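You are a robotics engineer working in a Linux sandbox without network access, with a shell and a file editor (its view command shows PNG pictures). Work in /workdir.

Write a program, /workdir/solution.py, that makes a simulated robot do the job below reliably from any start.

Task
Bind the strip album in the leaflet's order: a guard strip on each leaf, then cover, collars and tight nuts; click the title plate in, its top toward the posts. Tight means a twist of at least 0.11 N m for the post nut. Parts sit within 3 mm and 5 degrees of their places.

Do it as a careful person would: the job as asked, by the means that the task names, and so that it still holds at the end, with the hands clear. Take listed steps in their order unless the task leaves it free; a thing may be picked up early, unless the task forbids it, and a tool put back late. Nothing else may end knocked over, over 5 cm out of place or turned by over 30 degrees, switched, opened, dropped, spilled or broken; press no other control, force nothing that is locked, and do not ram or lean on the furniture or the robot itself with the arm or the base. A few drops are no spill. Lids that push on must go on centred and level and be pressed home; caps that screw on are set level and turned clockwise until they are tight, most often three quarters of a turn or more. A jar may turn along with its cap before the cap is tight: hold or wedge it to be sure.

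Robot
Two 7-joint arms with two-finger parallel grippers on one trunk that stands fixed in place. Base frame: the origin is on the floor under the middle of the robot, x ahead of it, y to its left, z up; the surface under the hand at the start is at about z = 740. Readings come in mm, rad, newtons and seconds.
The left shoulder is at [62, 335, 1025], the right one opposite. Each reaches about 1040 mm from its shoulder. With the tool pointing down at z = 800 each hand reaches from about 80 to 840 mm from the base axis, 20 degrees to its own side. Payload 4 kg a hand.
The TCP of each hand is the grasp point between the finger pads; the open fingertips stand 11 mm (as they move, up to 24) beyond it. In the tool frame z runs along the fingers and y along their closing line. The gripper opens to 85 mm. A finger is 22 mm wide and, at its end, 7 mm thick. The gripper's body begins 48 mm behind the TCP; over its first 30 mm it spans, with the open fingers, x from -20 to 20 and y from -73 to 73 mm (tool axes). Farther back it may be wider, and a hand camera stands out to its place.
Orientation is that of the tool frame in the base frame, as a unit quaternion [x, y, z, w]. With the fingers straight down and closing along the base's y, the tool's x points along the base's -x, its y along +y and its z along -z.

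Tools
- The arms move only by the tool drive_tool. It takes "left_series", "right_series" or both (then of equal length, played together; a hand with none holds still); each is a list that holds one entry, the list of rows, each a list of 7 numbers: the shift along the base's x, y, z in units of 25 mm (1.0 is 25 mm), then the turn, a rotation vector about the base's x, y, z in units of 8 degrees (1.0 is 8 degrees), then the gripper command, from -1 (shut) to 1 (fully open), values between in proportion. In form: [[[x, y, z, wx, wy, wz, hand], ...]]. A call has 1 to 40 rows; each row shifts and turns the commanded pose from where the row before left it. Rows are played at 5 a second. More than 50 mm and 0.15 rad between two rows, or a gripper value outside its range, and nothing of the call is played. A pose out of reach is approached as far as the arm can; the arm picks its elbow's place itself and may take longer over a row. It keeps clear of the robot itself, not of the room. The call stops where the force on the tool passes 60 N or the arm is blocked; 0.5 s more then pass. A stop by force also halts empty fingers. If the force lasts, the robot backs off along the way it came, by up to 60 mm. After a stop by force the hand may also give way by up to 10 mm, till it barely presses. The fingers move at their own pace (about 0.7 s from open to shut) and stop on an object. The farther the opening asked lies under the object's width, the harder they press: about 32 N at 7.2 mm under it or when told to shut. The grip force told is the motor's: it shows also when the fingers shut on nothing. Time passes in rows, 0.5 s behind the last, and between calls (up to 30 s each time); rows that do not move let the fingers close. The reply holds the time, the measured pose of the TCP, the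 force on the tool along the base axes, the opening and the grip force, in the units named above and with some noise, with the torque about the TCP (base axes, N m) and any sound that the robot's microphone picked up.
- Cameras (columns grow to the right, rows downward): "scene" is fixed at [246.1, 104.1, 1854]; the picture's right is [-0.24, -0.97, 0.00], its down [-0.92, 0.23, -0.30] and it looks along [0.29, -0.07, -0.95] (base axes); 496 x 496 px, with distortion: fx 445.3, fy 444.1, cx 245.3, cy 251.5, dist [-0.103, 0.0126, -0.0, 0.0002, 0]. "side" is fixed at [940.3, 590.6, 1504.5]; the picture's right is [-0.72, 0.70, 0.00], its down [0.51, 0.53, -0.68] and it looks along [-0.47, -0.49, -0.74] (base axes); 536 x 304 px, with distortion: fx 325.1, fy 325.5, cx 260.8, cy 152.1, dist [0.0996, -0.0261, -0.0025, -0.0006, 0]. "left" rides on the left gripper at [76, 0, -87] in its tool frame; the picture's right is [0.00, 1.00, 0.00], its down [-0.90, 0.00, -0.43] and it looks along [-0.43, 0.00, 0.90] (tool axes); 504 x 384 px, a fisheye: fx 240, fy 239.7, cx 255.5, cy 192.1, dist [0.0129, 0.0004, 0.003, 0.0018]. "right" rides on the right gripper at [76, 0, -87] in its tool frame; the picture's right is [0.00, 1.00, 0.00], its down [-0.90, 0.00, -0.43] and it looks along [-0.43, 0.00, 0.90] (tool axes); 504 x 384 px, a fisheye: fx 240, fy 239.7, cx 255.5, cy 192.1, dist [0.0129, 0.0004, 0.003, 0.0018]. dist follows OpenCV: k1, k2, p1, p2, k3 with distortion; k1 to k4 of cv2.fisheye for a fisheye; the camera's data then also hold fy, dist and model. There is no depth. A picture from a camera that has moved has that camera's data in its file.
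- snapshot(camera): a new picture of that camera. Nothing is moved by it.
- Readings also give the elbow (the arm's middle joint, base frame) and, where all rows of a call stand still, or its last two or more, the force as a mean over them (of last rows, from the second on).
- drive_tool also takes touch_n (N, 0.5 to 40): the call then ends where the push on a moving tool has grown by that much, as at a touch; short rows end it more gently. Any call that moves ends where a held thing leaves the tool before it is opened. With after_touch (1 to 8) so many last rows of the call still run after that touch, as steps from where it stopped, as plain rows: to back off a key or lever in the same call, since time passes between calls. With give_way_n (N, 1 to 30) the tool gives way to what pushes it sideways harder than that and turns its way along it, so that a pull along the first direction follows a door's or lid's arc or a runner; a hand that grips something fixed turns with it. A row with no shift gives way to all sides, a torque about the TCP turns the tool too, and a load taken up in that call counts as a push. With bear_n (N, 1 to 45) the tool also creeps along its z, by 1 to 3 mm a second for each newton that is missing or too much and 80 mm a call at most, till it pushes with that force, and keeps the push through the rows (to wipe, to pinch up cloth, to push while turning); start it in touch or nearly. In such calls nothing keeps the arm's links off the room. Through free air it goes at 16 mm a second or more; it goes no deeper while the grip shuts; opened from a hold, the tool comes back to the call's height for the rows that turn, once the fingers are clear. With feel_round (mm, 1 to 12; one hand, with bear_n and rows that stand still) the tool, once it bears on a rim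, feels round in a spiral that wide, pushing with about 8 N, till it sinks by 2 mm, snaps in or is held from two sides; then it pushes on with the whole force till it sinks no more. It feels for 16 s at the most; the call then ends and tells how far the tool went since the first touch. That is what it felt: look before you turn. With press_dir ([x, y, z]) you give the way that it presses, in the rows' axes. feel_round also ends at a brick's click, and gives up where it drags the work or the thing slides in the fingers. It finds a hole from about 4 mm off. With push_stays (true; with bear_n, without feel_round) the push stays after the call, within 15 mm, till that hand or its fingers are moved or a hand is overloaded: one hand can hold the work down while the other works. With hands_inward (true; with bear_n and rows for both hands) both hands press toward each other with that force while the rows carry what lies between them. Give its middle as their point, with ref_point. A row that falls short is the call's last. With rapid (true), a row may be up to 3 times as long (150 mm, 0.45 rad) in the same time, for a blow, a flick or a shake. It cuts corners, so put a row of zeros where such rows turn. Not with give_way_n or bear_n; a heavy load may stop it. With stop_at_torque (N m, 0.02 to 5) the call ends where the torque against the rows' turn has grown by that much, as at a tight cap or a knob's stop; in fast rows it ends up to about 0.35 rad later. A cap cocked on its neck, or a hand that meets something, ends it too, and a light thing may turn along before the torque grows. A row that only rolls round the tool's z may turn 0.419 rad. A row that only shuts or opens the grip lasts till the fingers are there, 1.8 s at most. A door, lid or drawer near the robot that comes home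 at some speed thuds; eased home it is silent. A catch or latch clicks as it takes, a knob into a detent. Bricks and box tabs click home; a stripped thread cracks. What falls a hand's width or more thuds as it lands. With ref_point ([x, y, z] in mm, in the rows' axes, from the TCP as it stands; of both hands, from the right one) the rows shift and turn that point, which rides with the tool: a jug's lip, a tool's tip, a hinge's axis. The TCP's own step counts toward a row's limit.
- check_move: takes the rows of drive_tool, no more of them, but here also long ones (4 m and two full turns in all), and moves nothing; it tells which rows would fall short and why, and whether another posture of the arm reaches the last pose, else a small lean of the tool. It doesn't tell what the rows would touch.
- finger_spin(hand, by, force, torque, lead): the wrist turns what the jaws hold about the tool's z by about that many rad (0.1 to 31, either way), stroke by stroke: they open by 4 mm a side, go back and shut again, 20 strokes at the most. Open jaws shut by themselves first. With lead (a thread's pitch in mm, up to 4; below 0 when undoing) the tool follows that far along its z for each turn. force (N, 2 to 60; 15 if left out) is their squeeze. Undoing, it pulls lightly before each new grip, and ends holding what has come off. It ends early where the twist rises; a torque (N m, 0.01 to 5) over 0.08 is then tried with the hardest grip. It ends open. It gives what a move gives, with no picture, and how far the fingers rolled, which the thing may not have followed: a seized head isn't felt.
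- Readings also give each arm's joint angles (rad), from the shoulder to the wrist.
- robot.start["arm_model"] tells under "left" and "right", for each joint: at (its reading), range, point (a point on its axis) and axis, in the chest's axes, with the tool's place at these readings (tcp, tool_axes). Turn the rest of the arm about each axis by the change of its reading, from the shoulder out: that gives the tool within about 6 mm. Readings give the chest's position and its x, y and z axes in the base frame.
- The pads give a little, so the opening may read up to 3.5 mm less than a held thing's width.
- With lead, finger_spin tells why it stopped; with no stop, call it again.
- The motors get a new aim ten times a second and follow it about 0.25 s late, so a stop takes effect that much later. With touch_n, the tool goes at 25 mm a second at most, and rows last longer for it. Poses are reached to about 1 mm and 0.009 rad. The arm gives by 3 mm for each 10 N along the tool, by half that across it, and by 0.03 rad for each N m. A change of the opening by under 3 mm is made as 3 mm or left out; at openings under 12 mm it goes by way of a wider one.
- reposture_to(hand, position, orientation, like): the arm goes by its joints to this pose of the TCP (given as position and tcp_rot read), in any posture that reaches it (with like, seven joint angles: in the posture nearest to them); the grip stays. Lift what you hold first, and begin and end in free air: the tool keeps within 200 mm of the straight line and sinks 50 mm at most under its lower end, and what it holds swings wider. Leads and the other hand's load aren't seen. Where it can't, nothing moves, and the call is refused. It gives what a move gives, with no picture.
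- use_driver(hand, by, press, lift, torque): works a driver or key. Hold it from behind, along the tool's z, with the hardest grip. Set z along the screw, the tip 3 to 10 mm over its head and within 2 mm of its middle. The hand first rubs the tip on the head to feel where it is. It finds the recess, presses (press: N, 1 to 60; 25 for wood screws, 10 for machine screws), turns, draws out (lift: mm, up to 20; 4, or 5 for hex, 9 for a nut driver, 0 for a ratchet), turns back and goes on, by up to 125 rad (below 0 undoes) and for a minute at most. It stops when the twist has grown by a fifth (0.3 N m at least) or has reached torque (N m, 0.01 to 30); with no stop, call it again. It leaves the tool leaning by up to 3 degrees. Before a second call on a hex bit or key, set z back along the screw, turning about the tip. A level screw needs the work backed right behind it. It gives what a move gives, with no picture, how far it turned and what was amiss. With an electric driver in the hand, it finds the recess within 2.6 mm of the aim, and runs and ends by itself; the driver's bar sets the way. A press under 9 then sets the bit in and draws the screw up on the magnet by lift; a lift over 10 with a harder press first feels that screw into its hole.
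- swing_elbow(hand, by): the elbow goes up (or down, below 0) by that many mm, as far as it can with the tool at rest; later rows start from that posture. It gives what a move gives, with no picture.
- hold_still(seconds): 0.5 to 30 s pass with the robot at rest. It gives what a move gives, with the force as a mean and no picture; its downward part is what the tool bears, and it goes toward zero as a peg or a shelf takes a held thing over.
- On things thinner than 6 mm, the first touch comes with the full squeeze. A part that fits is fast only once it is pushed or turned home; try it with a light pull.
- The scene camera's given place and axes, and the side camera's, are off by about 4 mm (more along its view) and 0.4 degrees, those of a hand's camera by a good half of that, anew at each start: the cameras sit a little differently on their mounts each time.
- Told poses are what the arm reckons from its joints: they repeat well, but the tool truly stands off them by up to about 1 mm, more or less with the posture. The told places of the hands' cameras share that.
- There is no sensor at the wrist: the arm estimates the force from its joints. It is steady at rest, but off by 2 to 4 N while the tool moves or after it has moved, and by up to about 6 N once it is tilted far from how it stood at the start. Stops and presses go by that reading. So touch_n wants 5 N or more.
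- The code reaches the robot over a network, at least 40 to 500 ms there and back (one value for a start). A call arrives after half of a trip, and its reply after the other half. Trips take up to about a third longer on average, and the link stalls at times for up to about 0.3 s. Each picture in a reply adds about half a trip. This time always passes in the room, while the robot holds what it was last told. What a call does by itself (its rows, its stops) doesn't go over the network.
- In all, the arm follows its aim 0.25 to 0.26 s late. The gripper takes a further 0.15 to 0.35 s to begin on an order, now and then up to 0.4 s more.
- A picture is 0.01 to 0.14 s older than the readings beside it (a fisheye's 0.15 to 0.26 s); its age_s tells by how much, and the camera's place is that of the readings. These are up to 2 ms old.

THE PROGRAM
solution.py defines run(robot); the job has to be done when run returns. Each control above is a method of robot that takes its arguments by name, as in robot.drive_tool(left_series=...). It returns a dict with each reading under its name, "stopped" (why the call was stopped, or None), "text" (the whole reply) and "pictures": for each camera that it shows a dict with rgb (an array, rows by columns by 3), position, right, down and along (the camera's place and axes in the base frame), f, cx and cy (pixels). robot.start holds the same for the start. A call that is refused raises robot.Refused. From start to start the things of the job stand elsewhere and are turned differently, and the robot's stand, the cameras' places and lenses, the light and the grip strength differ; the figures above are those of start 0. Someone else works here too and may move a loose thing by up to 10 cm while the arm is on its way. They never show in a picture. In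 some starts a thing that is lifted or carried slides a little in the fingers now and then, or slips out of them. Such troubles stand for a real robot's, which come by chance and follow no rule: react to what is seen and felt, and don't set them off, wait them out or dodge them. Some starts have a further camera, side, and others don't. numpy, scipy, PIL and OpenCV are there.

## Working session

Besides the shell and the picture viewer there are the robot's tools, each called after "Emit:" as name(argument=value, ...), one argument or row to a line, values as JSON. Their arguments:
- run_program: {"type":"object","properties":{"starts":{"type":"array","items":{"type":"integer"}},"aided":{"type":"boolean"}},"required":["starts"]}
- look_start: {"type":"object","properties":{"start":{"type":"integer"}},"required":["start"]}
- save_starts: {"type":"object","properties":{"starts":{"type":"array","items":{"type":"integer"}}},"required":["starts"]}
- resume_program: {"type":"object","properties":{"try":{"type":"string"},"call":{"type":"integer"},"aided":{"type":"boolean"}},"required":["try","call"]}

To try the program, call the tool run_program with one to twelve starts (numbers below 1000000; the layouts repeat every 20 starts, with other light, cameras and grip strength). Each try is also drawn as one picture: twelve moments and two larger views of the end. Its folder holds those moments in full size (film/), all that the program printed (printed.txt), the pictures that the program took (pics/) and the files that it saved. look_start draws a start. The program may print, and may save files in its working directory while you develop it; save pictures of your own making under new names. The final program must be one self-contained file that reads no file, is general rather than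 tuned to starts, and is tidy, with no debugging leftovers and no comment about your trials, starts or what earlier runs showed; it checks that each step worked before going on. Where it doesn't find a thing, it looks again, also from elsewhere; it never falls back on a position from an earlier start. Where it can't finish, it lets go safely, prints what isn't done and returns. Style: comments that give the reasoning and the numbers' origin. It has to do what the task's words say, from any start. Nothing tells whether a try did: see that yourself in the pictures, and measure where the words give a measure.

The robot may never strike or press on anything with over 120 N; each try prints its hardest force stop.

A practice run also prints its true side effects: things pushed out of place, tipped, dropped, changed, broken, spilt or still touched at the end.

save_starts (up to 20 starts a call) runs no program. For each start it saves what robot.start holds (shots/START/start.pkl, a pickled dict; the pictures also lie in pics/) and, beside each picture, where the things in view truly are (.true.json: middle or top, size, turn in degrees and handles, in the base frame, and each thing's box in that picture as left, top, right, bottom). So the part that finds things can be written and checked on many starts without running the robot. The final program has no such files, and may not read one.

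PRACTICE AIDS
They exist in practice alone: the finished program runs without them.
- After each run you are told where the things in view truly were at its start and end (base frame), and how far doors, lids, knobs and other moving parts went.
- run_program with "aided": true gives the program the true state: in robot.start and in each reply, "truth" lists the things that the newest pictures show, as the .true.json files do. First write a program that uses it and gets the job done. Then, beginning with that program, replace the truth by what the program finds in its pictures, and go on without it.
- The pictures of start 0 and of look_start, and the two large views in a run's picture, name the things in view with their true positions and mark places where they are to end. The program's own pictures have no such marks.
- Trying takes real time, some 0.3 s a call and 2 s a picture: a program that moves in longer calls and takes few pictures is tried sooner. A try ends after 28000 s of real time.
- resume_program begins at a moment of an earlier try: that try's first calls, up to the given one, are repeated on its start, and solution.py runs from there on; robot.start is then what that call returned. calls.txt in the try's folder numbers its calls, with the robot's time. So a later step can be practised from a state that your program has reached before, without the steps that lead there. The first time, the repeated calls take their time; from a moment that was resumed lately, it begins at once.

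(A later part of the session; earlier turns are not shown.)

```bash
cd /workdir && ls && wc -l src/* && cat build.sh && cat src/a_geo* src/b_view*
```

```text
COL.pkl
FAR.pkl
LOAD.pkl
M.npy
MT.pkl
NUT.pkl
SURV.pkl
TR.pkl
all.txt
base0.py
build.sh
dev.py
ed.py
found.pkl
lg.py
lib0.py
meas.py
mksurv.py
par.pkl
pics
plates.pkl
plates2.pkl
runs
sh.py
shots
solution.py
src
src_014
src_old
st.py
start0
t1.py
t10.py
t11.py
t12.py
t13.py
t14.py
t15.py
t16.py
t17.py
t18.py
t19.py
t2.py
t20.py
t21.py
t22.py
t23.py
t24.py
t25.py
t26.py
t27.py
t28.py
t29.py
t3.py
t30.py
t31.py
t32.py
t33.py
t34.py
t35.py
t36.py
t4.py
t5.py
t6.py
t7.py
t8.py
t9.py
v
x1.py
x2.py
x3.py
x4.py
x5.py
x6.py
x7.py
   91 src/a_geo.py
  123 src/b_view.py
  168 src/c_edges.py
   85 src/d_parts.py
  189 src/d_sight.py
  203 src/e_arm.py
   49 src/f_album.py
  343 src/g_bench.py
  375 src/h_job.py
   62 src/z_dev.py
 1688 total
#!/bin/bash
cd /workdir
if [ "$1" = final ]; then cat src/[a-y]_*.py | grep -v '# DEV$' > solution.py; else cat src/[a-y]_*.py src/z_dev.py > solution.py; fi
python -c "import ast;ast.parse(open('solution.py').read())" && wc -l solution.py
"""Binds the strip album: leaves and guard strips, cover, title plate, collars and nuts."""
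import copy
import itertools
from collections import Counter
from contextlib import suppress
from functools import partial

import cv2
import numpy as np
from scipy.optimize import linear_sum_assignment
from scipy.spatial.transform import Rotation

# Lengths are in mm and angles in degrees. A pose is a 4 x 4 matrix in the base frame.
TABLE = 740.0
RAIL = 10.0
POSTS = ((-50.0, 20.0), (50.0, 20.0))
POST_R, SHOULDER, POST_TOP = 2.5, 57.5, 65.5
HOLE_R = 3.2
UP = np.array([0.0, 0.0, 1.0])


# ---------------------------------------------------------------- poses

def pose(x=0.0, y=0.0, z=0.0, yaw=0.0):
    return twist([x, y, z, 0, 0, yaw])


def twist(six):
    """The pose given by a shift and a rotation vector."""
    out = np.eye(4)
    out[:3, :3] = cv2.Rodrigues(np.radians(np.array(six[3:], float)))[0]
    out[:3, 3] = six[:3]
    return out


def untwist(t):
    return np.r_[t[:3, 3], Rotation.from_matrix(t[:3, :3]).as_rotvec(degrees=True)]


def inv(t):
    return np.linalg.inv(t)


def apply(t, points):
    return np.asarray(points, float) @ t[:3, :3].T + t[:3, 3]


def wrap(angle):
    return (angle + 180.0) % 360.0 - 180.0


def yaw_of(t):
    """Taken from the y axis, which stays level when a part or the tool pitches."""
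    return np.degrees(np.arctan2(-t[0, 1], t[1, 1]))


def tilt_of(t):
    return np.degrees(np.arccos(min(1.0, abs(t[2, 2]))))


def at_height(t, z):
    out = t.copy()
    out[2, 3] = z
    return out


def levelled(t, z=None):
    return pose(*t[:2, 3], t[2, 3] if z is None else z, yaw_of(t))


def apart(a, b):
    return np.hypot(*(a[:2, 3] - b[:2, 3]))


def plane(where, half, step):
    """A grid of points on the x-y plane of a pose, with its rows along y."""
    nx, ny = (int(round(h / step)) for h in half)
    y, x = np.mgrid[-ny:ny + 1, -nx:nx + 1] * float(step)
    return apply(where, np.dstack([x, y, 0 * x]))


def outside(points, where, size):
    """How far points are from a box that stands centred on a pose; negative inside it.
    A size without a height gives the distance from the footprint."""
    local = apply(inv(where), points) - (0, 0, size[-1] / 2)
    over = np.abs(local[..., :len(size)]) - np.array(size) / 2
    return np.linalg.norm(np.maximum(over, 0), axis=-1) + np.minimum(over.max(-1), 0)


DOWN = twist([0, 0, 0, 0, 180, 0])
FLIP = pose(yaw=180)


# ---------------------------------------------------------------- pictures

def reach(gap):
    """How far the fingertips stand beyond the TCP. They swing on 57.5 mm links:
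    11 mm when open, 20 at a gap of 56 and 24.5 when nearly shut."""
    return np.sqrt(57.5 ** 2 - (gap / 2 - 5.6) ** 2) - 33.0


class View:
    """A picture with its camera's geometry."""

    def __init__(self, picture):
        self.rgb = np.asarray(picture["rgb"], np.float32)
        self.focal = np.array([picture["f"], picture.get("fy", picture["f"])])
        self.centre = np.array([picture["cx"], picture["cy"]])
        self.dist = np.r_[np.asarray(picture.get("dist", []), float), np.zeros(5)]
        self.fisheye = picture.get("model") == "fisheye"
        axes = np.array([picture["right"], picture["down"], picture["along"]], float).T
        self.pose = twist([*picture["position"], *Rotation.from_matrix(axes).as_rotvec(degrees=True)])
        self.hand, self.blockers = None, []
        self.clear = np.zeros(self.rgb.shape[:2], np.uint8)
        self.clear[3:-3, 3:-3] = 1

    def project(self, points, camera=None):
        c = apply(inv(self.pose if camera is None else camera), points)
        k = self.dist
        if self.fisheye:
            r = np.hypot(c[..., 0], c[..., 1]) + 1e-9
            t = np.arctan2(r, c[..., 2])
            q = t * t
            xy = c[..., :2] * (t * (1 + q * (k[0] + q * (k[1] + q * (k[2] + q * k[3])))) / r)[..., None]
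        else:
            a, b = np.moveaxis(np.clip(c[..., :2] / np.maximum(c[..., 2:], 1.0), -1.3, 1.3), -1, 0)
            q = a * a + b * b
            s = 1 + q * (k[0] + q * (k[1] + q * k[4]))
            xy = np.stack([a * s + 2 * k[2] * a * b + k[3] * (q + 2 * a * a),
                           b * s + 2 * k[3] * a * b + k[2] * (q + 2 * b * b)], -1)
        return xy * self.focal + self.centre

    def ride(self, hand, mount, gap):
        """Puts the camera on a hand and masks the gripper and the fisheye's dark corners."""
        self.hand, self.pose = hand, hand @ mount
        rows, cols = self.clear.shape
        v, u = np.mgrid[:rows, :cols]
        self.clear[np.hypot(u - self.centre[0], v - self.centre[1]) > 1.08 * self.focal[0]] = 0
        tip, y = reach(gap), gap / 2
        solids = [[(12, y - .7, tip + 1), (12, y + 8.5, tip + 1), (12, y - .7, tip - 39), (12, y + 20, tip - 39)],
                  [(15, y + 3, tip - 36), (15, y + 39, tip - 41), (15, 76, -56), (15, 60, -80), (15, 12, -80)],
                  [(20, y + 1, tip - 42), (20, y + 16, tip - 42), (20, 6, -80), (20, 22, -80)],
                  [(22, 0, -53), (22, 40, -53), (38, 0, -84), (38, 40, -84)]]
        for solid, side in itertools.product(solids, (1, -1)):
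            corners = [(s * a, side * b, c) for a, b, c in solid for s in (1, -1)]
            hull = cv2.convexHull(self.project(apply(hand @ DOWN, corners)).round().astype(np.int32))
            cv2.fillConvexPoly(self.clear, hull, 0)
        return self

    def toned(self, tone):
        """The view in shades of grey, as given by one of the tone functions."""
        out = copy.copy(self)
        out.rgb = np.dstack([np.clip(tone(*np.moveaxis(self.rgb, 2, 0)), 0, 255)] * 3)
        return out

    def sample(self, uv):
        flat = uv.reshape(len(uv), -1, 2).astype(np.float32)
        colour = cv2.remap(self.rgb, flat[..., 0], flat[..., 1], cv2.INTER_CUBIC)
        return np.clip(colour, 0, 255).reshape(*uv.shape[:-1], 3)

    def sees(self, points, uv=None):
        """Which points are in the picture and not behind the gripper or a known box."""
        uv = self.project(points) if uv is None else uv
        pixel = np.clip(uv.round().astype(int), 0, np.array(self.clear.shape[::-1]) - 1)
        ok = self.clear[pixel[..., 1], pixel[..., 0]] > 0
        for where, size in self.blockers:
            ok &= ~behind_box(apply(inv(where), points), apply(inv(where), self.pose[:3, 3]), size, 1.2)
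        return ok

    def plan(self, where, half, step):
        """The picture redrawn on the x-y plane of a pose (rows along its y), and where that is valid."""
        points = plane(where, half, step)
        uv = self.project(points)
        return self.sample(uv), self.sees(points, uv)


def behind_box(points, eye, size, margin):
    """Whether a box that stands centred on z = 0 lies between the points and the eye."""
    high = np.array([size[0] / 2 + margin, size[1] / 2 + margin, size[2]])
    ray = eye - points + 1e-9
    a, b = (high * (-1, -1, 0) - points) / ray, (high - points) / ray
    leaves = np.maximum(a, b).min(-1)
    return (np.minimum(a, b).max(-1) < leaves) & (leaves > 0)


def brass(red, green, blue):
    """Brass mirrors the room, so its brightness is patchy, but its lack of blue is even."""
    return 300 * (1.3 * green - 0.3 * red - blue) / (green + 20)


def white(red, green, blue):
    """White differs most from wood in blue, which is also the last colour to wash out."""
    return blue


def black(red, green, blue):
    """Black plastic shines grey at some angles, so it is told by being neither bright nor warm."""
    return 200 - 0.4 * red - 0.8 * (red - blue)


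def paper(red, green, blue):
    """Paper in shade is no brighter than the wood, but it is less warm."""
    return 400 * blue / (red + 20) - 150


def chroma(red, green, blue):
    """Colour without brightness: the logarithms of red and of blue over green."""
    return np.stack([np.log((red + 8) / (green + 8)), np.log((blue + 8) / (green + 8))], -1)


def toward(colour):
    """The tone that rises from the table's wood toward a colour."""
    a, b = map(float, np.array(colour) / np.hypot(*colour))
    return lambda red, green, blue: 80 + a * (red - green) + b * (blue - green)
```

```bash
cd /workdir && cat src/c_edges* src/d_parts*
```

```text
# ---------------------------------------------------------------- edge models
# A model maps the camera's place in a part's frame to rows of edge samples. Shade is +1
# where the outside must be the brighter side, -1 for the darker and 0 for either.
POINT, OUT, ALONG, SHADE = slice(0, 3), slice(3, 6), slice(6, 9), 9


def segment(a, b, outward, shade=0, pitch=3.0):
    a, b = np.array(a, float), np.array(b, float)
    length = np.linalg.norm(b - a)
    s = np.linspace(1.2, length - 1.2, max(2, int(length / pitch)))[:, None] / length
    return np.hstack([a + s * (b - a), np.tile([*outward, *(b - a) / length, shade], (len(s), 1))])


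def rectangle(half_x, y0, y1, z, shade=0):
    """Ends are sampled more densely than sides: they alone fix the lengthwise place."""
    return np.vstack([segment((-half_x, y0, z), (half_x, y0, z), (0, -1, 0), shade),
                      segment((-half_x, y1, z), (half_x, y1, z), (0, 1, 0), shade),
                      segment((-half_x, y0, z), (-half_x, y1, z), (-1, 0, 0), shade, 1.8),
                      segment((half_x, y0, z), (half_x, y1, z), (1, 0, 0), shade, 1.8)])


def ring(x, y, z, radius, shade=0, count=16):
    a = (np.arange(count) + 0.5) * 2 * np.pi / count
    out = np.c_[np.cos(a), np.sin(a), 0 * a]
    return np.c_[(x, y, z) + radius * out, out, np.cross(UP, out), 0 * a + shade]


def facing(edges, eye):
    """How wide a wall 1 mm high below each edge looks from the eye; negative if it faces away."""
    to_eye = eye - edges[:, POINT]
    return (to_eye * edges[:, OUT]).sum(1) / np.abs(to_eye[:, 2])


def outline(edges, height, eye):
    """A prism's silhouette: the lower edge where the wall faces the eye, else the upper one."""
    out = edges.copy()
    out[facing(edges, eye) > 0, 2] -= height
    return out


def bore(x, y, z, depth, eye, shade=0):
    """A hole's rim, without the side where its wall shows and blurs into the top face."""
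    rim = ring(x, y, z, HOLE_R, shade, 20)
    return rim[-facing(rim, eye) * depth < 0.9]


def flanks(x, y, z0, z1, radius, eye):
    """The two silhouette lines of an upright cylinder."""
    to_eye = np.array([eye[0] - x, eye[1] - y, 0.0])
    far = np.linalg.norm(to_eye)
    if far < 4 * radius:
        return np.zeros((0, 10))
    lean, lines = radius / far, []
    for side in (1, -1):
        out = (lean * to_eye + side * np.sqrt(1 - lean ** 2) * np.cross(UP, to_eye)) / far
        lines.append(segment((x, y, z0) + radius * out, (x, y, z1) + radius * out, out, 0, 1.8))
    return np.vstack(lines)


# ---------------------------------------------------------------- fitting edge models

class Fit:
    """A fitted pose; support is the share of the visible edge samples that the picture bears out."""

    def __init__(self, where, support, count, fix=None):
        self.pose, self.support, self.count, self.fix = where, support, count, fix


def find_edges(view, camera, where, model, span):
    """Searches span pixels across each visible edge sample. Gives the samples, the pixels
    found, the normals, each edge's polarity, and which searches found anything."""
    edges = model(apply(inv(where), camera[:3, 3]))
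    edges = edges[view.sees(apply(where, edges[:, POINT]))]
    if not len(edges):
        return np.zeros((0, 3)), np.zeros((0, 2)), np.zeros((0, 2)), np.zeros(0), np.zeros(0, bool)
    uv, out, along = (view.project(apply(where, edges[:, POINT] + 0.05 * step), camera)
                      for step in (0, edges[:, OUT], edges[:, ALONG]))
    along = (along - uv) / (np.linalg.norm(along - uv, axis=1)[:, None] + 1e-12)
    normal = along[:, ::-1] * (1, -1)
    normal *= np.sign((normal * (out - uv)).sum(1))[:, None]
    s = np.arange(-span - 1.0, span + 1.01, 0.25)
    line = uv[:, None] + s[:, None] * normal[:, None]
    colour = sum(view.sample(line + k * along[:, None]) for k in (-1.2, 0, 1.2)) / 3
    rise, s = colour[:, 6:] - colour[:, :-6], s[3:-3]
    polarity = np.sign(rise @ (0.2, 0.7, 0.1))
    # Contrast counts relative to the brightness at that place, so shade does not hide an edge.
    strength = np.linalg.norm(rise, axis=2) / np.sqrt(colour.mean((1, 2)) + 20)[:, None]
    a, b, c = strength[:, :-2], strength[:, 1:-1], strength[:, 2:]
    peak = (b >= a) & (b > c) & (b > 0.9) & (polarity[:, 1:-1] * edges[:, SHADE, None] >= 0)
    best = (peak * b / (1 + (s[1:-1] / span) ** 2)).argmax(1)
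    row = np.arange(len(uv))
    a, b, c = a[row, best], b[row, best], c[row, best]
    offset = s[best + 1] + 0.125 * np.clip((a - c) / (a - 2 * b + c - 1e-9), -1, 1)
    return edges[:, POINT], uv + offset[:, None] * normal, normal, polarity[row, best + 1], peak.any(1)


def fit(views, model, guess, sigma, spans=(4, 3, 2, 1.5), mount_sigma=(0,) * 6):
    """Robust least squares of a model's edges on pictures. sigma tells how far the part may be
    from the guess, along and about its own axes; mount_sigma does so for the camera's mount.
    One more unknown takes up bloom: blur shifts every edge toward its dark side."""
    sigma = np.r_[sigma, mount_sigma, 0.4]
    free, x = np.flatnonzero(sigma), np.zeros(13)

    def residuals(x):
        where, fix = guess @ twist(x[:6]), twist(x[6:12])
        return np.concatenate([((view.project(apply(where, p), view.pose @ fix) - uv) * n).sum(1) - x[12] * sign
                               for view, (p, uv, n, sign, _) in zip(views, found)])

    for span in spans:
        found = [find_edges(v, v.pose @ twist(x[6:12]), guess @ twist(x[:6]), model, span) for v in views]
        ok = np.concatenate([f[4] for f in found])
        if ok.sum() < 6:
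            return Fit(guess, 0.0, len(ok))
        r = residuals(x)
        slope = np.array([(residuals(x + 1e-3 * np.eye(13)[i]) - r) * 1e3 for i in free]).T
        for scale in span * np.array([0.7, 0.5, 0.35, 0.3, 0.3]):
            w = 2.0 * ok / (1 + (r / scale) ** 2) ** 2
            step = np.linalg.solve(slope.T @ (slope * w[:, None]) + np.diag(sigma[free] ** -2.0),
                                   -slope.T @ (w * r) - x[free] / sigma[free] ** 2)
            x[free] += step
            r = r + slope @ step
    good = np.split(ok & (np.abs(r) < 0.7), np.cumsum([len(f[4]) for f in found])[:-1])
    support = min(g.sum() / max(len(g), 8) for g in good)
    return Fit(guess @ twist(x[:6]), support, len(ok), twist(x[6:12]))


def edge_field(view, where, half, step, tone):
    """Edges on a plane as vectors whose length levels off at 1, so that an outline counts by how
    complete it is, not by its contrast. Without a tone, the angles are doubled to drop the polarity."""
    image, valid = (view.toned(tone) if tone else view).plan(where, half, step)
    image = cv2.GaussianBlur(image, (0, 0), 0.7)
    gx, gy = (cv2.Sobel(image, cv2.CV_32F, i, 1 - i) / 8 for i in (1, 0))
    power = (gx * gx + gy * gy).sum(2)
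    if tone:
        field = -np.dstack([gx[..., 0], gy[..., 0]]) * np.sqrt(3 * power)[..., None]
        faint = 60.0
    else:
        field = np.dstack([(gx * gx - gy * gy).sum(2), 2 * (gx * gy).sum(2)])
        faint = 0.3 * (cv2.blur(image.mean(2), (7, 7)) + 20)
    field *= (cv2.erode(np.uint8(valid), np.ones((3, 3))) / (power + faint))[..., None]
    return cv2.GaussianBlur(field, (0, 0), 0.6)


def score_map(view, edges, where, half, turns, step, tone=None):
    """For each place within half of a pose: how well level edges match there, and at which turn."""
    radius = int(np.hypot(edges[:, 0], edges[:, 1]).max() / step) + 2
    field = edge_field(view, where @ pose(z=edges[:, 2].max()), np.add(half, radius * step), step, tone)
    best = turn = None
    for angle in turns:
        cell = (apply(pose(yaw=angle), edges[:, POINT])[:, :2] / step).round().astype(int) + radius
        phase = (1 if tone else 2) * (np.arctan2(edges[:, 4], edges[:, 3]) + np.radians(angle))
        template = np.zeros((2 * radius + 1, 2 * radius + 1, 2), np.float32)
        np.add.at(template, (cell[:, 1], cell[:, 0]), np.c_[np.cos(phase), np.sin(phase)] / len(edges))
        score = cv2.matchTemplate(field, template, cv2.TM_CCORR)
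        if best is None:
            best, turn = score, np.full(score.shape, float(angle))
        turn[score > best] = angle
        best = np.maximum(best, score)
    return best, turn


def peak(score, turn, where, step):
    """The highest score of a map and its pose."""
    row, col = np.unravel_index(score.argmax(), score.shape)
    return score[row, col], where @ pose((col - score.shape[1] // 2) * step, (row - score.shape[0] // 2) * step,
                                         0, turn[row, col])


# ---------------------------------------------------------------- the parts
# A part's frame has its origin under its middle, x along it and y toward the posts' side.
# Outlines are drawn 0.2 mm inside the nominal size because the edges are eased.

def leaf_edges(eye):
    body = outline(rectangle(71.8, -27.8, 10.3, 6), 6, eye)
    hinge = outline(rectangle(71.8, 12.5, 27.8, 2), 2, eye)
    return np.vstack([body[body[:, 4] < 0.5], hinge[hinge[:, 4] > -0.5], rectangle(55.3, -22.0, 3.4, 6, -1)]
                     + [bore(x, y, 2, 2, eye) for x, y in POSTS])


def strip_edges(eye):
    return np.vstack([outline(rectangle(71.9, -7.4, 7.4, 4, -1), 0, eye)]
                     + [bore(x, 0, 4, 0, eye, 1) for x, _ in POSTS])


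def cover_edges(eye):
    return np.vstack([outline(rectangle(74.8, -28.8, 28.8, 7), 7, eye), rectangle(29.6, -19.5, 1.6, 7)]
                     + [bore(x, y, 7, 7, eye) for x, y in POSTS])


def board_outline(eye):
    return outline(rectangle(74.8, -29.8, 29.8, 7.7, 1), 7.4, eye)


def post_edges(eye, foot):
    """Both posts above a height. The tip is chamfered over its last 1.2 mm."""
    edges = []
    for x, y in POSTS:
        tip = ring(x, y, POST_TOP - 1.2, POST_R, 0, 12)
        slant = facing(tip, eye)
        edges += [flanks(x, y, foot, POST_TOP - 1, POST_R, eye), tip[(slant < 0.02) & (slant > -1)]]
    return np.vstack(edges)


def board_edges(eye):
    return np.vstack([board_outline(eye), post_edges(eye, 20)])


def plate_edges(eye):
    return outline(rectangle(28.8, -9.7, 9.7, 9), 8.7, eye)


def collar_edges(eye):
    return np.vstack([outline(ring(0, 0, 6, 8.9, 0, 36), 6, eye), ring(0, 0, 6, HOLE_R, 0, 12)])


def nut_edges(eye):
    return outline(ring(0, 0, 8, 10.5, -1, 40), 7.8, eye)


class Kind:
    """A kind of part: its size, its edge model, its chroma less that of the wood, the tone in
    which it stands out, the height of what it is laid out on, and its bite: how far above its
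    underside the fingertips end in a grip."""

    def __init__(self, name, size, edges, colour, tone=None, base=RAIL, bite=-3.5):
        self.name, self.size, self.edges, self.base, self.bite = name, size, edges, base, bite
        self.colour, self.tone = np.array(colour), tone or toward(colour)
        self.length, self.width, self.height = size
        self.round, self.long = self.length == self.width, self.length > 100
        if self.round:
            self.contour = ring(0, 0, 0.6 * self.height, self.width / 2 + 0.4, 0, 32)
        else:
            self.contour = rectangle(self.length / 2, -self.width / 2, self.width / 2, self.height - 1)

    def turns(self, span, step):
        """Turns up to span either way, so close that the part's ends move by 1.5 steps between them."""
        return [0] if self.round else np.linspace(-span, span, 2 * int(span * self.length / (170 * step) + 1) + 1)


MAROON = (0.4, 0.33)
BOARD = Kind("back board", (150, 60, 8), board_edges, MAROON, base=0, bite=1.5)
# In the leaflet's order, from the bottom up.
LEAVES = [Kind(name + " leaf", (144, 56, 6), leaf_edges, colour) for name, colour in (
    ("yellow", (0.01, -0.57)), ("blue", (-0.51, 0.64)), ("red", (0.62, 0.2)),
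    ("green", (-0.6, -0.11)), ("orange", (0.29, -0.31)), ("purple", (0.1, 0.75)))]
HUES = dict(zip(LEAVES, (45, 216, 3, 130, 25, 268)))
STRIP = Kind("guard strip", (144, 15, 4), strip_edges, (-0.15, 0.2), white)
COVER = Kind("cover", (150, 58, 7), cover_edges, MAROON, bite=0.7)
PLATE = Kind("title plate", (58, 20, 9), plate_edges, (0.08, -0.69), brass, bite=4.0)
COLLAR = Kind("collar", (18, 18, 6), collar_edges, (-0.12, 0.22), black, base=0, bite=1.2)
NUT = Kind("nut", (21, 21, 11), nut_edges, (0.1, -0.8), brass, base=0, bite=1.5)
```

```bash
cd /workdir && cat src/d_sight*
```

```text
# ---------------------------------------------------------------- finding things from afar

def sight(views, contour, turns, tone, where, half, most, taken=(), step=2.5):
    """The places outside the taken boxes where at least two views show a contour, the best first.
    Each comes with its score and with the pose that each view gives it. The fixed camera may be
    30 mm off, and all its pictures count as one view."""
    half = np.round(np.array(half) / step) * step
    scores, turned = (np.array(a) for a in zip(*(score_map(v, contour, where, half, turns, step, tone) for v in views)))
    fixed = np.array([v.hand is None for v in views])
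    slack = np.where(fixed, 30.0, 5.0)
    near = np.array([cv2.dilate(s, np.ones((2 * int(d / step) + 1,) * 2)) for s, d in zip(scores, slack)])
    second = np.sort([*near[~fixed], near[fixed].max(0, initial=0)], 0)[-2]
    trusted = scores * np.where(fixed, 0.7, 1.0)[:, None, None]
    total = (second + trusted.max(0)) / 2
    turn = np.take_along_axis(turned, trusted.argmax(0)[None], 0)[0]
    points = plane(where, half, step)
    for box, size in taken:
        total[outside(points, box, size[:2]) < 4] = 0
    finds = []
    for _ in range(most):
        score, found = peak(total, turn, where, step)
        off = outside(points, found, (0, 0))
        seen = [(v, *peak(s * (off <= d), t, where, step)) for v, s, t, d in zip(views, scores, turned, slack)]
        finds.append((score, found, [(v, p) for v, s, p in seen if s > 0.75 * score]))
        size = 2 * np.abs(contour[:, :2]).max(0)
        total[outside(points, found, size) < max(size.min() / 2 - 2, 9)] = 0
    return finds


WOOD = (0.19, -0.3)


def mismatch(kind, sightings):
    """How far a thing's chroma is from that of a kind. The wood around it gives the camera's cast, and
    only the half of its face without gloss counts. In sunlight the strong colours are cut off at 255,
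    so the expected ones are too; where two are, the view hardly counts."""
    errors, weights = [0.3], [1e-3]
    for view, where in sightings:
        face = view.plan(where @ pose(z=kind.height - 1), 0.46 * np.array(kind.size[:2]) - 3, 2)[0].reshape(-1, 3)
        face = np.median(face[np.argsort(chroma(*face.T) @ kind.colour)[len(face) // 2:]], 0)
        around, wood = view.plan(at_height(where, TABLE), (200, 200), 6)
        red, green, blue = np.moveaxis(around, 2, 0)
        wood &= (blue <= green) & (green <= red + 5) & (green > 0.7 * red) & (blue > 0.5 * green) & (red < 245)
        warmth, coolth = kind.colour + (np.median(chroma(*around[wood].T), 0) if wood.sum() > 100 else WOOD)
        ratios = np.exp([warmth, 0, coolth])
        expected = np.minimum((face[ratios.argmin()] + 8) * ratios / ratios.min() - 8, 255)
        errors.append(np.linalg.norm(chroma(*face) - chroma(*expected)))
        weights.append(0.1 if np.median(face) > 240 else 1.0)
    return np.average(errors, 0, weights)


def find(kind, views, where, half, most, taken):
    """Likely poses of parts of a kind, the best first, each with a merit from its outline and colour.
    A matt part's chroma varies by 0.1 with the light, that of the dark or shiny ones by more."""
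    step = 4.0 if kind.width > 50 else 2.5
    leeway = 0.25 if kind.tone is brass else 0.15 if kind in (BOARD, COVER) else 0.1
    finds = sight(views, kind.contour, kind.turns(90, step), kind.tone, where, half, most + 3, taken, step)
    rated = [(score - max(0.0, mismatch(kind, seen) - leeway), found) for score, found, seen in finds]
    return sorted(rated, key=lambda item: -item[0])[:most]


def tint(view, leaf):
    """The saturation and hue of the half of a leaf's face that is without print. Sunlight pales
    orange and yellow from a saturation of 0.68 and lifts their hue toward 60; this is undone."""
    face = view.plan(leaf @ pose(z=5), (66, 24), 2)[0].reshape(-1, 3)
    face = np.median(face[np.argsort(face.min(1) / (face.max(1) + 1))[:len(face) // 2]], 0)
    hue, saturation, _ = cv2.cvtColor(face[None, None], cv2.COLOR_RGB2HSV)[0, 0]
    return saturation, hue * np.sqrt(min(1.0, saturation / 0.68)) if hue < 70 else hue


def find_leaves(kinds, views, where, half, taken):
    """Leaves as pairs of kind and pose. One in the sun may be as pale as the wood, so they are told
    by their outline and print, which two views must bear out. The colours are then dealt out among
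    them, each leaf's hue coming from the view in which it is the least washed out."""
    model, leaves, hues = kinds[0], [], []
    finds = [found for tone in [kind.tone for kind in kinds] + [white] for found in sight(
        views, model.contour, model.turns(90, 4), tone, where, half, 8 if tone is white else 3, taken, 4)]
    for _, rough, seen in sorted(finds, key=lambda found: -found[0]):
        if all(outside(rough[:3, 3], leaf, model.size[:2]) > 0 for leaf in leaves):
            fits = [(view, match(view, model, [p, p @ FLIP], [4, 4, 3, 2, 2, 3])) for view, p in seen]
            tints = [tint(view, found.pose) for view, found in fits if found.support > FOUND]
            if len(tints) >= 2:
                leaves.append(rough)
                hues.append(max(tints)[1])
                note("  leaf", fmt(rough), sorted(round(float(f.support), 2) for _, f in fits)[-2], np.round(max(tints), 2))  # DEV
    errors = np.abs(wrap(np.subtract.outer([HUES[kind] for kind in kinds], hues)))
    return [(kinds[i], leaves[j]) for i, j in zip(*linear_sum_assignment(np.minimum(errors, 40) ** 2)) if errors[i, j] < 35]


# The leaflet is an A3 sheet that leans back by 35 degrees. Its frame is at the middle of its
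# foot, with x pointing behind it; SHEET is the frame of its face, with y up the slope.
SHEET = pose(yaw=-90) @ twist([0, 0, 0, 55, 0, 0])


def find_leaflet(views):
    """Of all long edges toward something pale, the one with paper above it and wood at both ends."""
    def merit(candidate):
        score, foot, _ = candidate
        paleness = [[0.0] for _ in patches]
        for grey in greys:
            tones = [image[valid, 0] for image, valid in (grey.plan(foot @ at, half, 8) for at, half in patches)]
            if len(tones[0]):
                for pool, tone in zip(paleness, tones):
                    pool.extend(tone - np.median(tones[0]))
        _, face, left, right = map(np.median, paleness)
        return score + np.tanh((face - max(0, left) / 2 - max(0, right) / 2) / 40)

    greys = [view.toned(paper) for view in views]
    patches = ((pose(-18), (8, 200)), (SHEET @ pose(0, 170), (190, 90)), (pose(12, 245), (12, 20)), (pose(12, -245), (12, 20)))
    edge = segment((0, -212, 1), (0, 212, 1), (-1, 0, 0))
    candidates = sight(views, edge, np.arange(-36, 37, 1.5), paper, pose(720, 0, TABLE), (220, 240), 10, step=4)
    note("leaflet", sorted((round(float(merit(c)), 2) for c in candidates), reverse=True)[:3])  # DEV
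    return max(candidates, key=merit)[1]


# ---------------------------------------------------------------- measuring from close up
# A model on its part has a support of 0.7 to 1; turned end for end, or on another thing, it has less.
FOUND, CERTAIN = 0.68, 0.87


def match(view, kind, guesses, sigma, edges=None):
    """The best fit from several guesses; the later ones are left out once a fit is certain."""
    best, shadings = None, [view.toned(brass), view] if kind.tone is brass else [view]
    for guess in guesses:
        for shaded in shadings:
            found = fit([shaded], edges or kind.edges, guess, sigma, (5, 4, 3, 2, 1.5))
            if best is None or found.support > best.support + 0.04:
                best = found
            if best.support > CERTAIN:
                return best
    return best


def on_level(view, kind, where, z):
    """Where a part would have to lie on another level to show at the same place in a view."""
    eye, middle = view.pose[:3, 3], apply(where, kind.height / 2 * UP)
    x, y, _ = eye + (middle - eye) * (z + kind.height / 2 - eye[2]) / (middle[2] - eye[2])
    return pose(x, y, z, yaw_of(where))


def measure(view, kind, guess, levels=(), lies_flat=False):
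    """A part within 30 mm and 12 degrees of a guess, at the guess's height or on one of the levels.
    Only a long part's size tells its height and tilt, unless it is known to lie flat; where these
    are within their noise of a level, it is taken to lie flat there."""
    def guesses():
        yield guess if kind.long else levelled(guess)
        for z in heights:
            flat = levelled(guess, z)
            _, rough = peak(*score_map(view, kind.contour, flat, (30, 30), kind.turns(12, 1.5), 1.5, kind.tone), flat, 1.5)
            yield rough
            if kind.long:
                yield rough @ FLIP

    heights = [guess[2, 3]] + [z for z in levels if abs(z - guess[2, 3]) > 2]
    in_plane = [3, 3, 0.3, 0, 0, 0 if kind.round else 3]
    found = match(view, kind, guesses(), [4, 4, 5, 4, 4, 4] if kind.long and not lies_flat else in_plane)
    note("  measure", kind.name, fmt(found.pose), round(found.support, 2), found.count)  # DEV
    z = min(levels or heights, key=lambda level: abs(level - found.pose[2, 3]))
    if kind.long and abs(z - found.pose[2, 3]) < 2.9 and np.abs(found.pose[2, :2] * kind.size[:2]).max() < 6:
        found.pose = match(view, kind, [on_level(view, kind, found.pose, z)], in_plane).pose
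    return found


# The main strokes of the title "COIL STRIPS" on the plate's face, as x0, y0, x1, y1.
TITLE = [(x, -2, x, 2) for x in (-22, -16.6, -13, -10.6, -7.7, 3.7, 7.6, 10, 12.8, 15.7)] + [
    (-7.7, -2.2, -5, -2.2), (-2, 1, 0.6, -1), (2, 2.2, 5.5, 2.2), (17.8, 0.5, 17.8, 2), (19.6, 1, 22.2, -1)]


def uprightness(view, plate):
    """By how much better the title reads with its top toward the plate's y than the other way.
    The letters show darker or brighter than the brass, with what it mirrors, so each quarter
    of the title is matched in the shading that suits it."""
    def detail(image):
        return cv2.GaussianBlur(image, (0, 0), 1) - cv2.GaussianBlur(image, (0, 0), sigmaX=6, sigmaY=1)

    def likeness(template):
        quarters = [[cv2.matchTemplate(image[:, x:x + 73], template[:, x:x + 48], cv2.TM_CCOEFF_NORMED)
                     for image in shadings] for x in range(0, 192, 48)]
        return np.max(quarters, 1).mean(0).max()

    title = np.zeros((28, 192), np.float32)
    for stroke in (4 * np.array(TITLE) + (96, 14, 96, 14)).round().astype(int).tolist():
        cv2.line(title, tuple(stroke[:2]), tuple(stroke[2:]), 1, 3)
    title = detail(cv2.GaussianBlur(title, (0, 0), 1.2))
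    green, yellow = (v.plan(plate @ pose(z=PLATE.height), (27, 6.5), 0.25)[0][..., 1] for v in (view, view.toned(brass)))
    shadings = [detail(green), detail(-green), detail(-yellow)]
    return likeness(title) - likeness(cv2.flip(title, -1))
```

```bash
cd /workdir && cat src/e_arm* src/f_album*
```

```text
# ---------------------------------------------------------------- the arms

# With the TCP at this height the fingertips pass 15 mm above a nut on its post.
CLEAR = 850.0
# The wrist's centre lies 309.5 behind the TCP. The elbow's stops keep it between 237 and 736
# from the shoulder; a little is left spare.
WRIST, SPAN = 309.5, (241.0, 733.0)


class Trouble(Exception):
    """A step did not work out."""


class Arm:
    """One arm. Its poses are those of the hand: the TCP with z up, the camera on its -x side
    and the fingers closing along its y. load is the kind of part it holds, held that part's
    pose in the hand."""

    def __init__(self, robot, name):
        self.robot, self.name = robot, name
        self.side = 1 if name == "left" else -1
        self.shoulder = np.array([62.0, 335.0 * self.side, 1025.0])
        self.load, self.held, self.heard = None, pose(), ""
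        self.read(robot.start)
        self.aim, self.order = self.pose, self.gap
        self.mount = inv(self.pose) @ View(robot.start["pictures"][name]).pose

    def read(self, reply):
        tool = np.eye(4)
        tool[:3, :3] = Rotation.from_quat(reply[self.name + "_tcp_rot"]).as_matrix()
        tool[:3, 3] = reply[self.name + "_position"]
        self.pose = tool @ DOWN
        self.gap = reply[self.name + "_finger_gap"]
        self.joints = reply[self.name + "_joint angles"]
        self.wrist = -self.side * np.degrees(self.joints[6])
        self.stopped = reply.get("stopped") or ""
        self.heard += str(reply.get("heard") or "")

    def look(self):
        """The camera's place is derived from the hand's reading: its told place wanders 1 mm against that."""
        picture = self.robot.snapshot(camera=self.name)["pictures"][self.name]
        return View(picture).ride(self.pose, self.mount, self.gap)

    def untwist_shoulder(self):
        """A shoulder that is wound half round reaches the same poses only as far as its stop. With the
        upper arm upright, as it is when parked, it unwinds while the hand stays nearly still."""
        if self.joints[1] < 0 or abs(self.joints[2]) > 1.5:
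            tool = self.pose @ DOWN
            with suppress(self.robot.Refused):
                self.read(self.robot.reposture_to(
                    hand=self.name, position=tool[:3, 3].tolist(), like=[-0.65, 0.1, 0.0, 2.1, 0.0, 1.0, 0.65],
                    orientation=Rotation.from_matrix(tool[:3, :3]).as_quat().tolist()))
            note("untwisted", self.name, self.joints, six(inv(self.aim) @ self.pose))  # DEV
            self.aim = self.pose

    def safe_height(self):
        """A load is carried no higher than it takes to pass 10 mm above the posts."""
        return TABLE + POST_TOP + 10 + max(reach(self.gap), -self.held[2, 3]) if self.load else CLEAR

    def easy_yaw(self, where):
        """The wrist is in the middle of its range when the camera is on the side away from the shoulder."""
        x, y, _ = where[:3, 3] - self.shoulder
        return np.degrees(np.arctan2(y, x)) - 180.0

    def winding(self, where):
        return wrap(yaw_of(where) - self.easy_yaw(where))

    def strain(self, where):
        return abs(self.winding(where))

    def _extension(self, where):
        """The level way from the shoulder to the wrist, its length, and the limits of that length."""
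        way = apply(where, WRIST * UP) - self.shoulder
        return way[:2], np.hypot(*way[:2]), np.sqrt(np.maximum(np.square(SPAN) - way[2] ** 2, 0))

    def margin(self, where):
        """How far a pose lies inside the arm's reach, which is taken to end 150 across the middle."""
        _, length, (near, far) = self._extension(where)
        return min(length - near, far - length, self.side * where[1, 3] + 150)

    def _state(self, where):
        """Place, yaw, pitch and roll. Yaw is counted from the wrist's middle, so no turn crosses its stop."""
        yaw, pitch, roll = Rotation.from_matrix(where[:3, :3]).as_euler("ZYX", degrees=True)
        easy = self.easy_yaw(where)
        return np.r_[where[:3, 3], easy + wrap(yaw - easy), pitch, roll]

    def _path(self, targets, step):
        """Poses along straight lines through the targets, each drawn into reach. They are at most
        step mm and 8 degrees apart, or 23 degrees where the hand only rolls."""
        state = self._state(self.aim)
        wound = self.easy_yaw(self.aim) + self.wrist
        state[3] = wound + wrap(state[3] - wound)
        for target in targets:
            goal = self._state(target)
            change = goal - state
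            rolls = np.abs(np.delete(change, 3)).max() < 1e-6 and tilt_of(target) < 0.01
            count = int(max(np.linalg.norm(change[:3]) / step, np.linalg.norm(change[3:]) / (23.1 if rolls else 8))) + 1
            for between in np.linspace(state, goal, count + 1)[1:]:
                where = twist([*between[:3], *Rotation.from_euler("ZYX", between[3:], True).as_rotvec(degrees=True)])
                way, length, limits = self._extension(where)
                yield pose(*way * (np.clip(length, *limits) / length - 1)) @ where
            state = goal

    def push(self, *targets, step=5.0, **options):
        """A move in which the hand may bear on something. Rows add to the commanded pose, which is
        not told, so aim keeps count of it; after a stop it is about where the hand is."""
        grip, rows = float(np.clip(self.order / 42.5 - 1, -1, 1)), []
        for where in list(self._path(targets, step)):
            row = np.r_[(where - self.aim)[:3, 3] / 25, untwist(where @ inv(self.aim))[3:] / 8]
            pieces = int(np.linalg.norm(row[:3]) / 1.95) + 1
            rows += [(row / pieces).round(7).tolist() + [grip]] * pieces
            self.aim = where
        rows += [[0.0] * 6 + [grip]] * (1 if targets else 2)
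        for first in range(0, len(rows), 40):
            try:
                self.read(self.robot.drive_tool(**{self.name + "_series": [rows[first:first + 40]]}, **options))
            except self.robot.Refused as refusal:
                self.stopped = f"refused: {refusal}"
            if self.stopped:
                self.aim = self.pose
                break
        # The pads give by up to 3.5 mm; fingers that close by more have lost their part.
        if self.load and self.gap < self.load.width - 5:
            raise Trouble(f"the {self.load.name} is not in the fingers")
        if self.stopped and "as much as was asked" not in self.stopped:
            raise Trouble(f"the {self.name} arm {self.stopped}")

    def go(self, *targets, step=40.0):
        """A move through free air. The hand settles up to 0.5 mm off the commanded pose, so one
        reading corrects the count of that pose only in part, unless it is far off."""
        for tolerance in (1.5, 3.0):
            self.push(*targets, step=step)
            off = untwist(inv(self.aim) @ self.pose)
            error = max(np.linalg.norm(off[:3]), np.linalg.norm(off[3:]))
            if error < tolerance:
                self.aim = self.aim @ twist(0.35 * off)
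                return
            note("  astray", self.name, off.round(1))  # DEV
            if error > 12:
                # More than the count can be off: something holds the hand back, so the push is taken off.
                self.push(self.pose)
                break
            self.aim, targets = self.pose, targets[-1:]
        self.aim = self.pose
        raise Trouble(f"the {self.name} arm fell short")

    def feel(self, target, force=8, step=4.0):
        """Goes toward a target till the hand touches something; tells how far above it the hand stays."""
        self.push(target, step=step, touch_n=force)
        note("  feel", self.name, six(inv(target) @ self.pose), bool(self.stopped))  # DEV
        return self.pose[2, 3] - target[2, 3]

    def wriggle(self, depth, radius):
        """Goes down in circles that widen and close again, so that a hole finds its post. The arm is
        soft, 1.2 N for each mm, so what stays caught is pressed only lightly."""
        s = np.linspace(0, 1, 21)[1:]
        circle = radius * np.sqrt(np.abs(np.sin(np.pi * s))) * np.exp(5j * np.pi * s)
        self.push(*(pose(c.real, c.imag, -z) @ self.aim for c, z in zip(circle, depth * s)))
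        note("  wriggle", six(inv(self.aim) @ self.pose))  # DEV

    def ease(self):
        """Takes the downward push off without lifting the hand."""
        self.push(at_height(self.aim, self.pose[2, 3]))

    def jaws(self, gap):
        self.order = gap
        self.push()

    def grip(self, kind, where):
        """Closes 8 mm under the part's width, for about 23 N. The pads centre and square a flat part."""
        self.load, self.held = kind, inv(self.pose) @ where
        self.held[1, 3] = 0
        if tilt_of(self.held) < 2:
            self.held = pose(*self.held[:3, 3], 0 if kind.round else 180 * round(yaw_of(self.held) / 180))
        self.jaws(kind.width - 8)
        note("  grip", self.name, kind.name, self.gap, six(self.held))  # DEV
        if self.gap > kind.width + 4:
            raise Trouble(f"the fingers did not close on the {kind.name}")

    def look_at_load(self):
        """Measures how the load sits in the hand, and gives the view. A long part can be followed if
        it slides or swings between the pads; in a small one the camera cannot tell these two apart.
        The near wall of a brass part mirrors what is below it, so only its far edges count."""
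        def far_edges(eye):
            edges = kind.edges(eye)
            return edges[facing(edges, eye) < 0.15]

        view, kind = self.look(), self.load
        expected = self.pose @ self.held
        if kind.long:
            slides = (twist([x, 0, 0, 0, pitch, 0]) for pitch in (0, 6, -6, 12, -12) for x in (0, 5, -5))
            found = match(view, kind, (expected @ slide for slide in slides), [1.5, 1, 1, 1.5, 2, 1])
            sure = found.support > FOUND
        else:
            found = match(view, kind, [expected], [1.5, 0.3, 0, 0, 0, 0], far_edges if kind.tone is brass else None)
            sure = found.support > (0.6 if kind is PLATE else 0.45) and apart(found.pose, expected) < 2.2
        note("  load", six(inv(expected) @ found.pose), round(found.support, 2), self.gap)  # DEV
        if not sure:
            raise Trouble(f"the {kind.name} has shifted in the fingers")
        self.held, view.blockers = inv(self.pose) @ found.pose, [(found.pose, kind.size)]
        return view


# ---------------------------------------------------------------- the album

class Album:
    """The back board's pose, and the parts on it so far with their seats in its frame."""

    def __init__(self, where):
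        self.pose, self.parts = where, [(BOARD, pose())]

    def top(self):
        return [(kind, seat) for kind, seat in self.parts if kind.long][-1]

    def height(self):
        kind, seat = self.top()
        return seat[2, 3] + kind.height

    def fittings(self):
        return [(self.pose @ seat, kind.size) for kind, seat in self.parts if not kind.long]

    def boxes(self):
        posts = [(self.pose @ pose(*post), (5, 5, POST_TOP)) for post in POSTS]
        return [(self.pose, (*BOARD.size[:2], self.height()))] + posts + self.fittings()

    def on_post(self, where):
        return min(apart(self.pose @ pose(*post), where) for post in POSTS) < 8

    def track(self, view, top=None, by_posts=True):
        """Finds the album by its top layer, or by a new top, which has to prove to lie flat at its height.
        As a layer has 0.7 mm of play, the posts and the board's foot then refine the pose. Tells whether
        the album was found."""
        def fixed_edges(eye):
            foot = board_outline(eye)
            return np.vstack([foot[(facing(foot, eye) > 0) | (kind is BOARD)], post_edges(eye, seat[2, 3] + kind.height + 2)])

        kind, seat = top or self.top()
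        view.blockers += self.fittings()
        layer = measure(view, kind, self.pose @ seat, lies_flat=top is None)
        if layer.support < FOUND or tilt_of(layer.pose) > 1 or abs(layer.pose[2, 3] - TABLE - seat[2, 3]) > 2.5:
            return False
        # A strip looks the same end for end.
        turned = kind is STRIP and abs(wrap(yaw_of(layer.pose) - yaw_of(self.pose))) > 90
        where = layer.pose @ (FLIP if turned else pose()) @ inv(seat)
        posts = fit([view], fixed_edges, where, [0.7, 0.7, 0.3, 0, 0, 0.5], (3, 2, 1.5))
        note("  track", six(inv(self.pose) @ where), "posts", six(inv(where) @ posts.pose), round(posts.support, 2), posts.count)  # DEV
        if posts.support < 0.45 and apart(where, self.pose) > 5:
            return False
        self.pose = levelled(posts.pose if by_posts and posts.support > 0.45 else where, TABLE)
        return True
```

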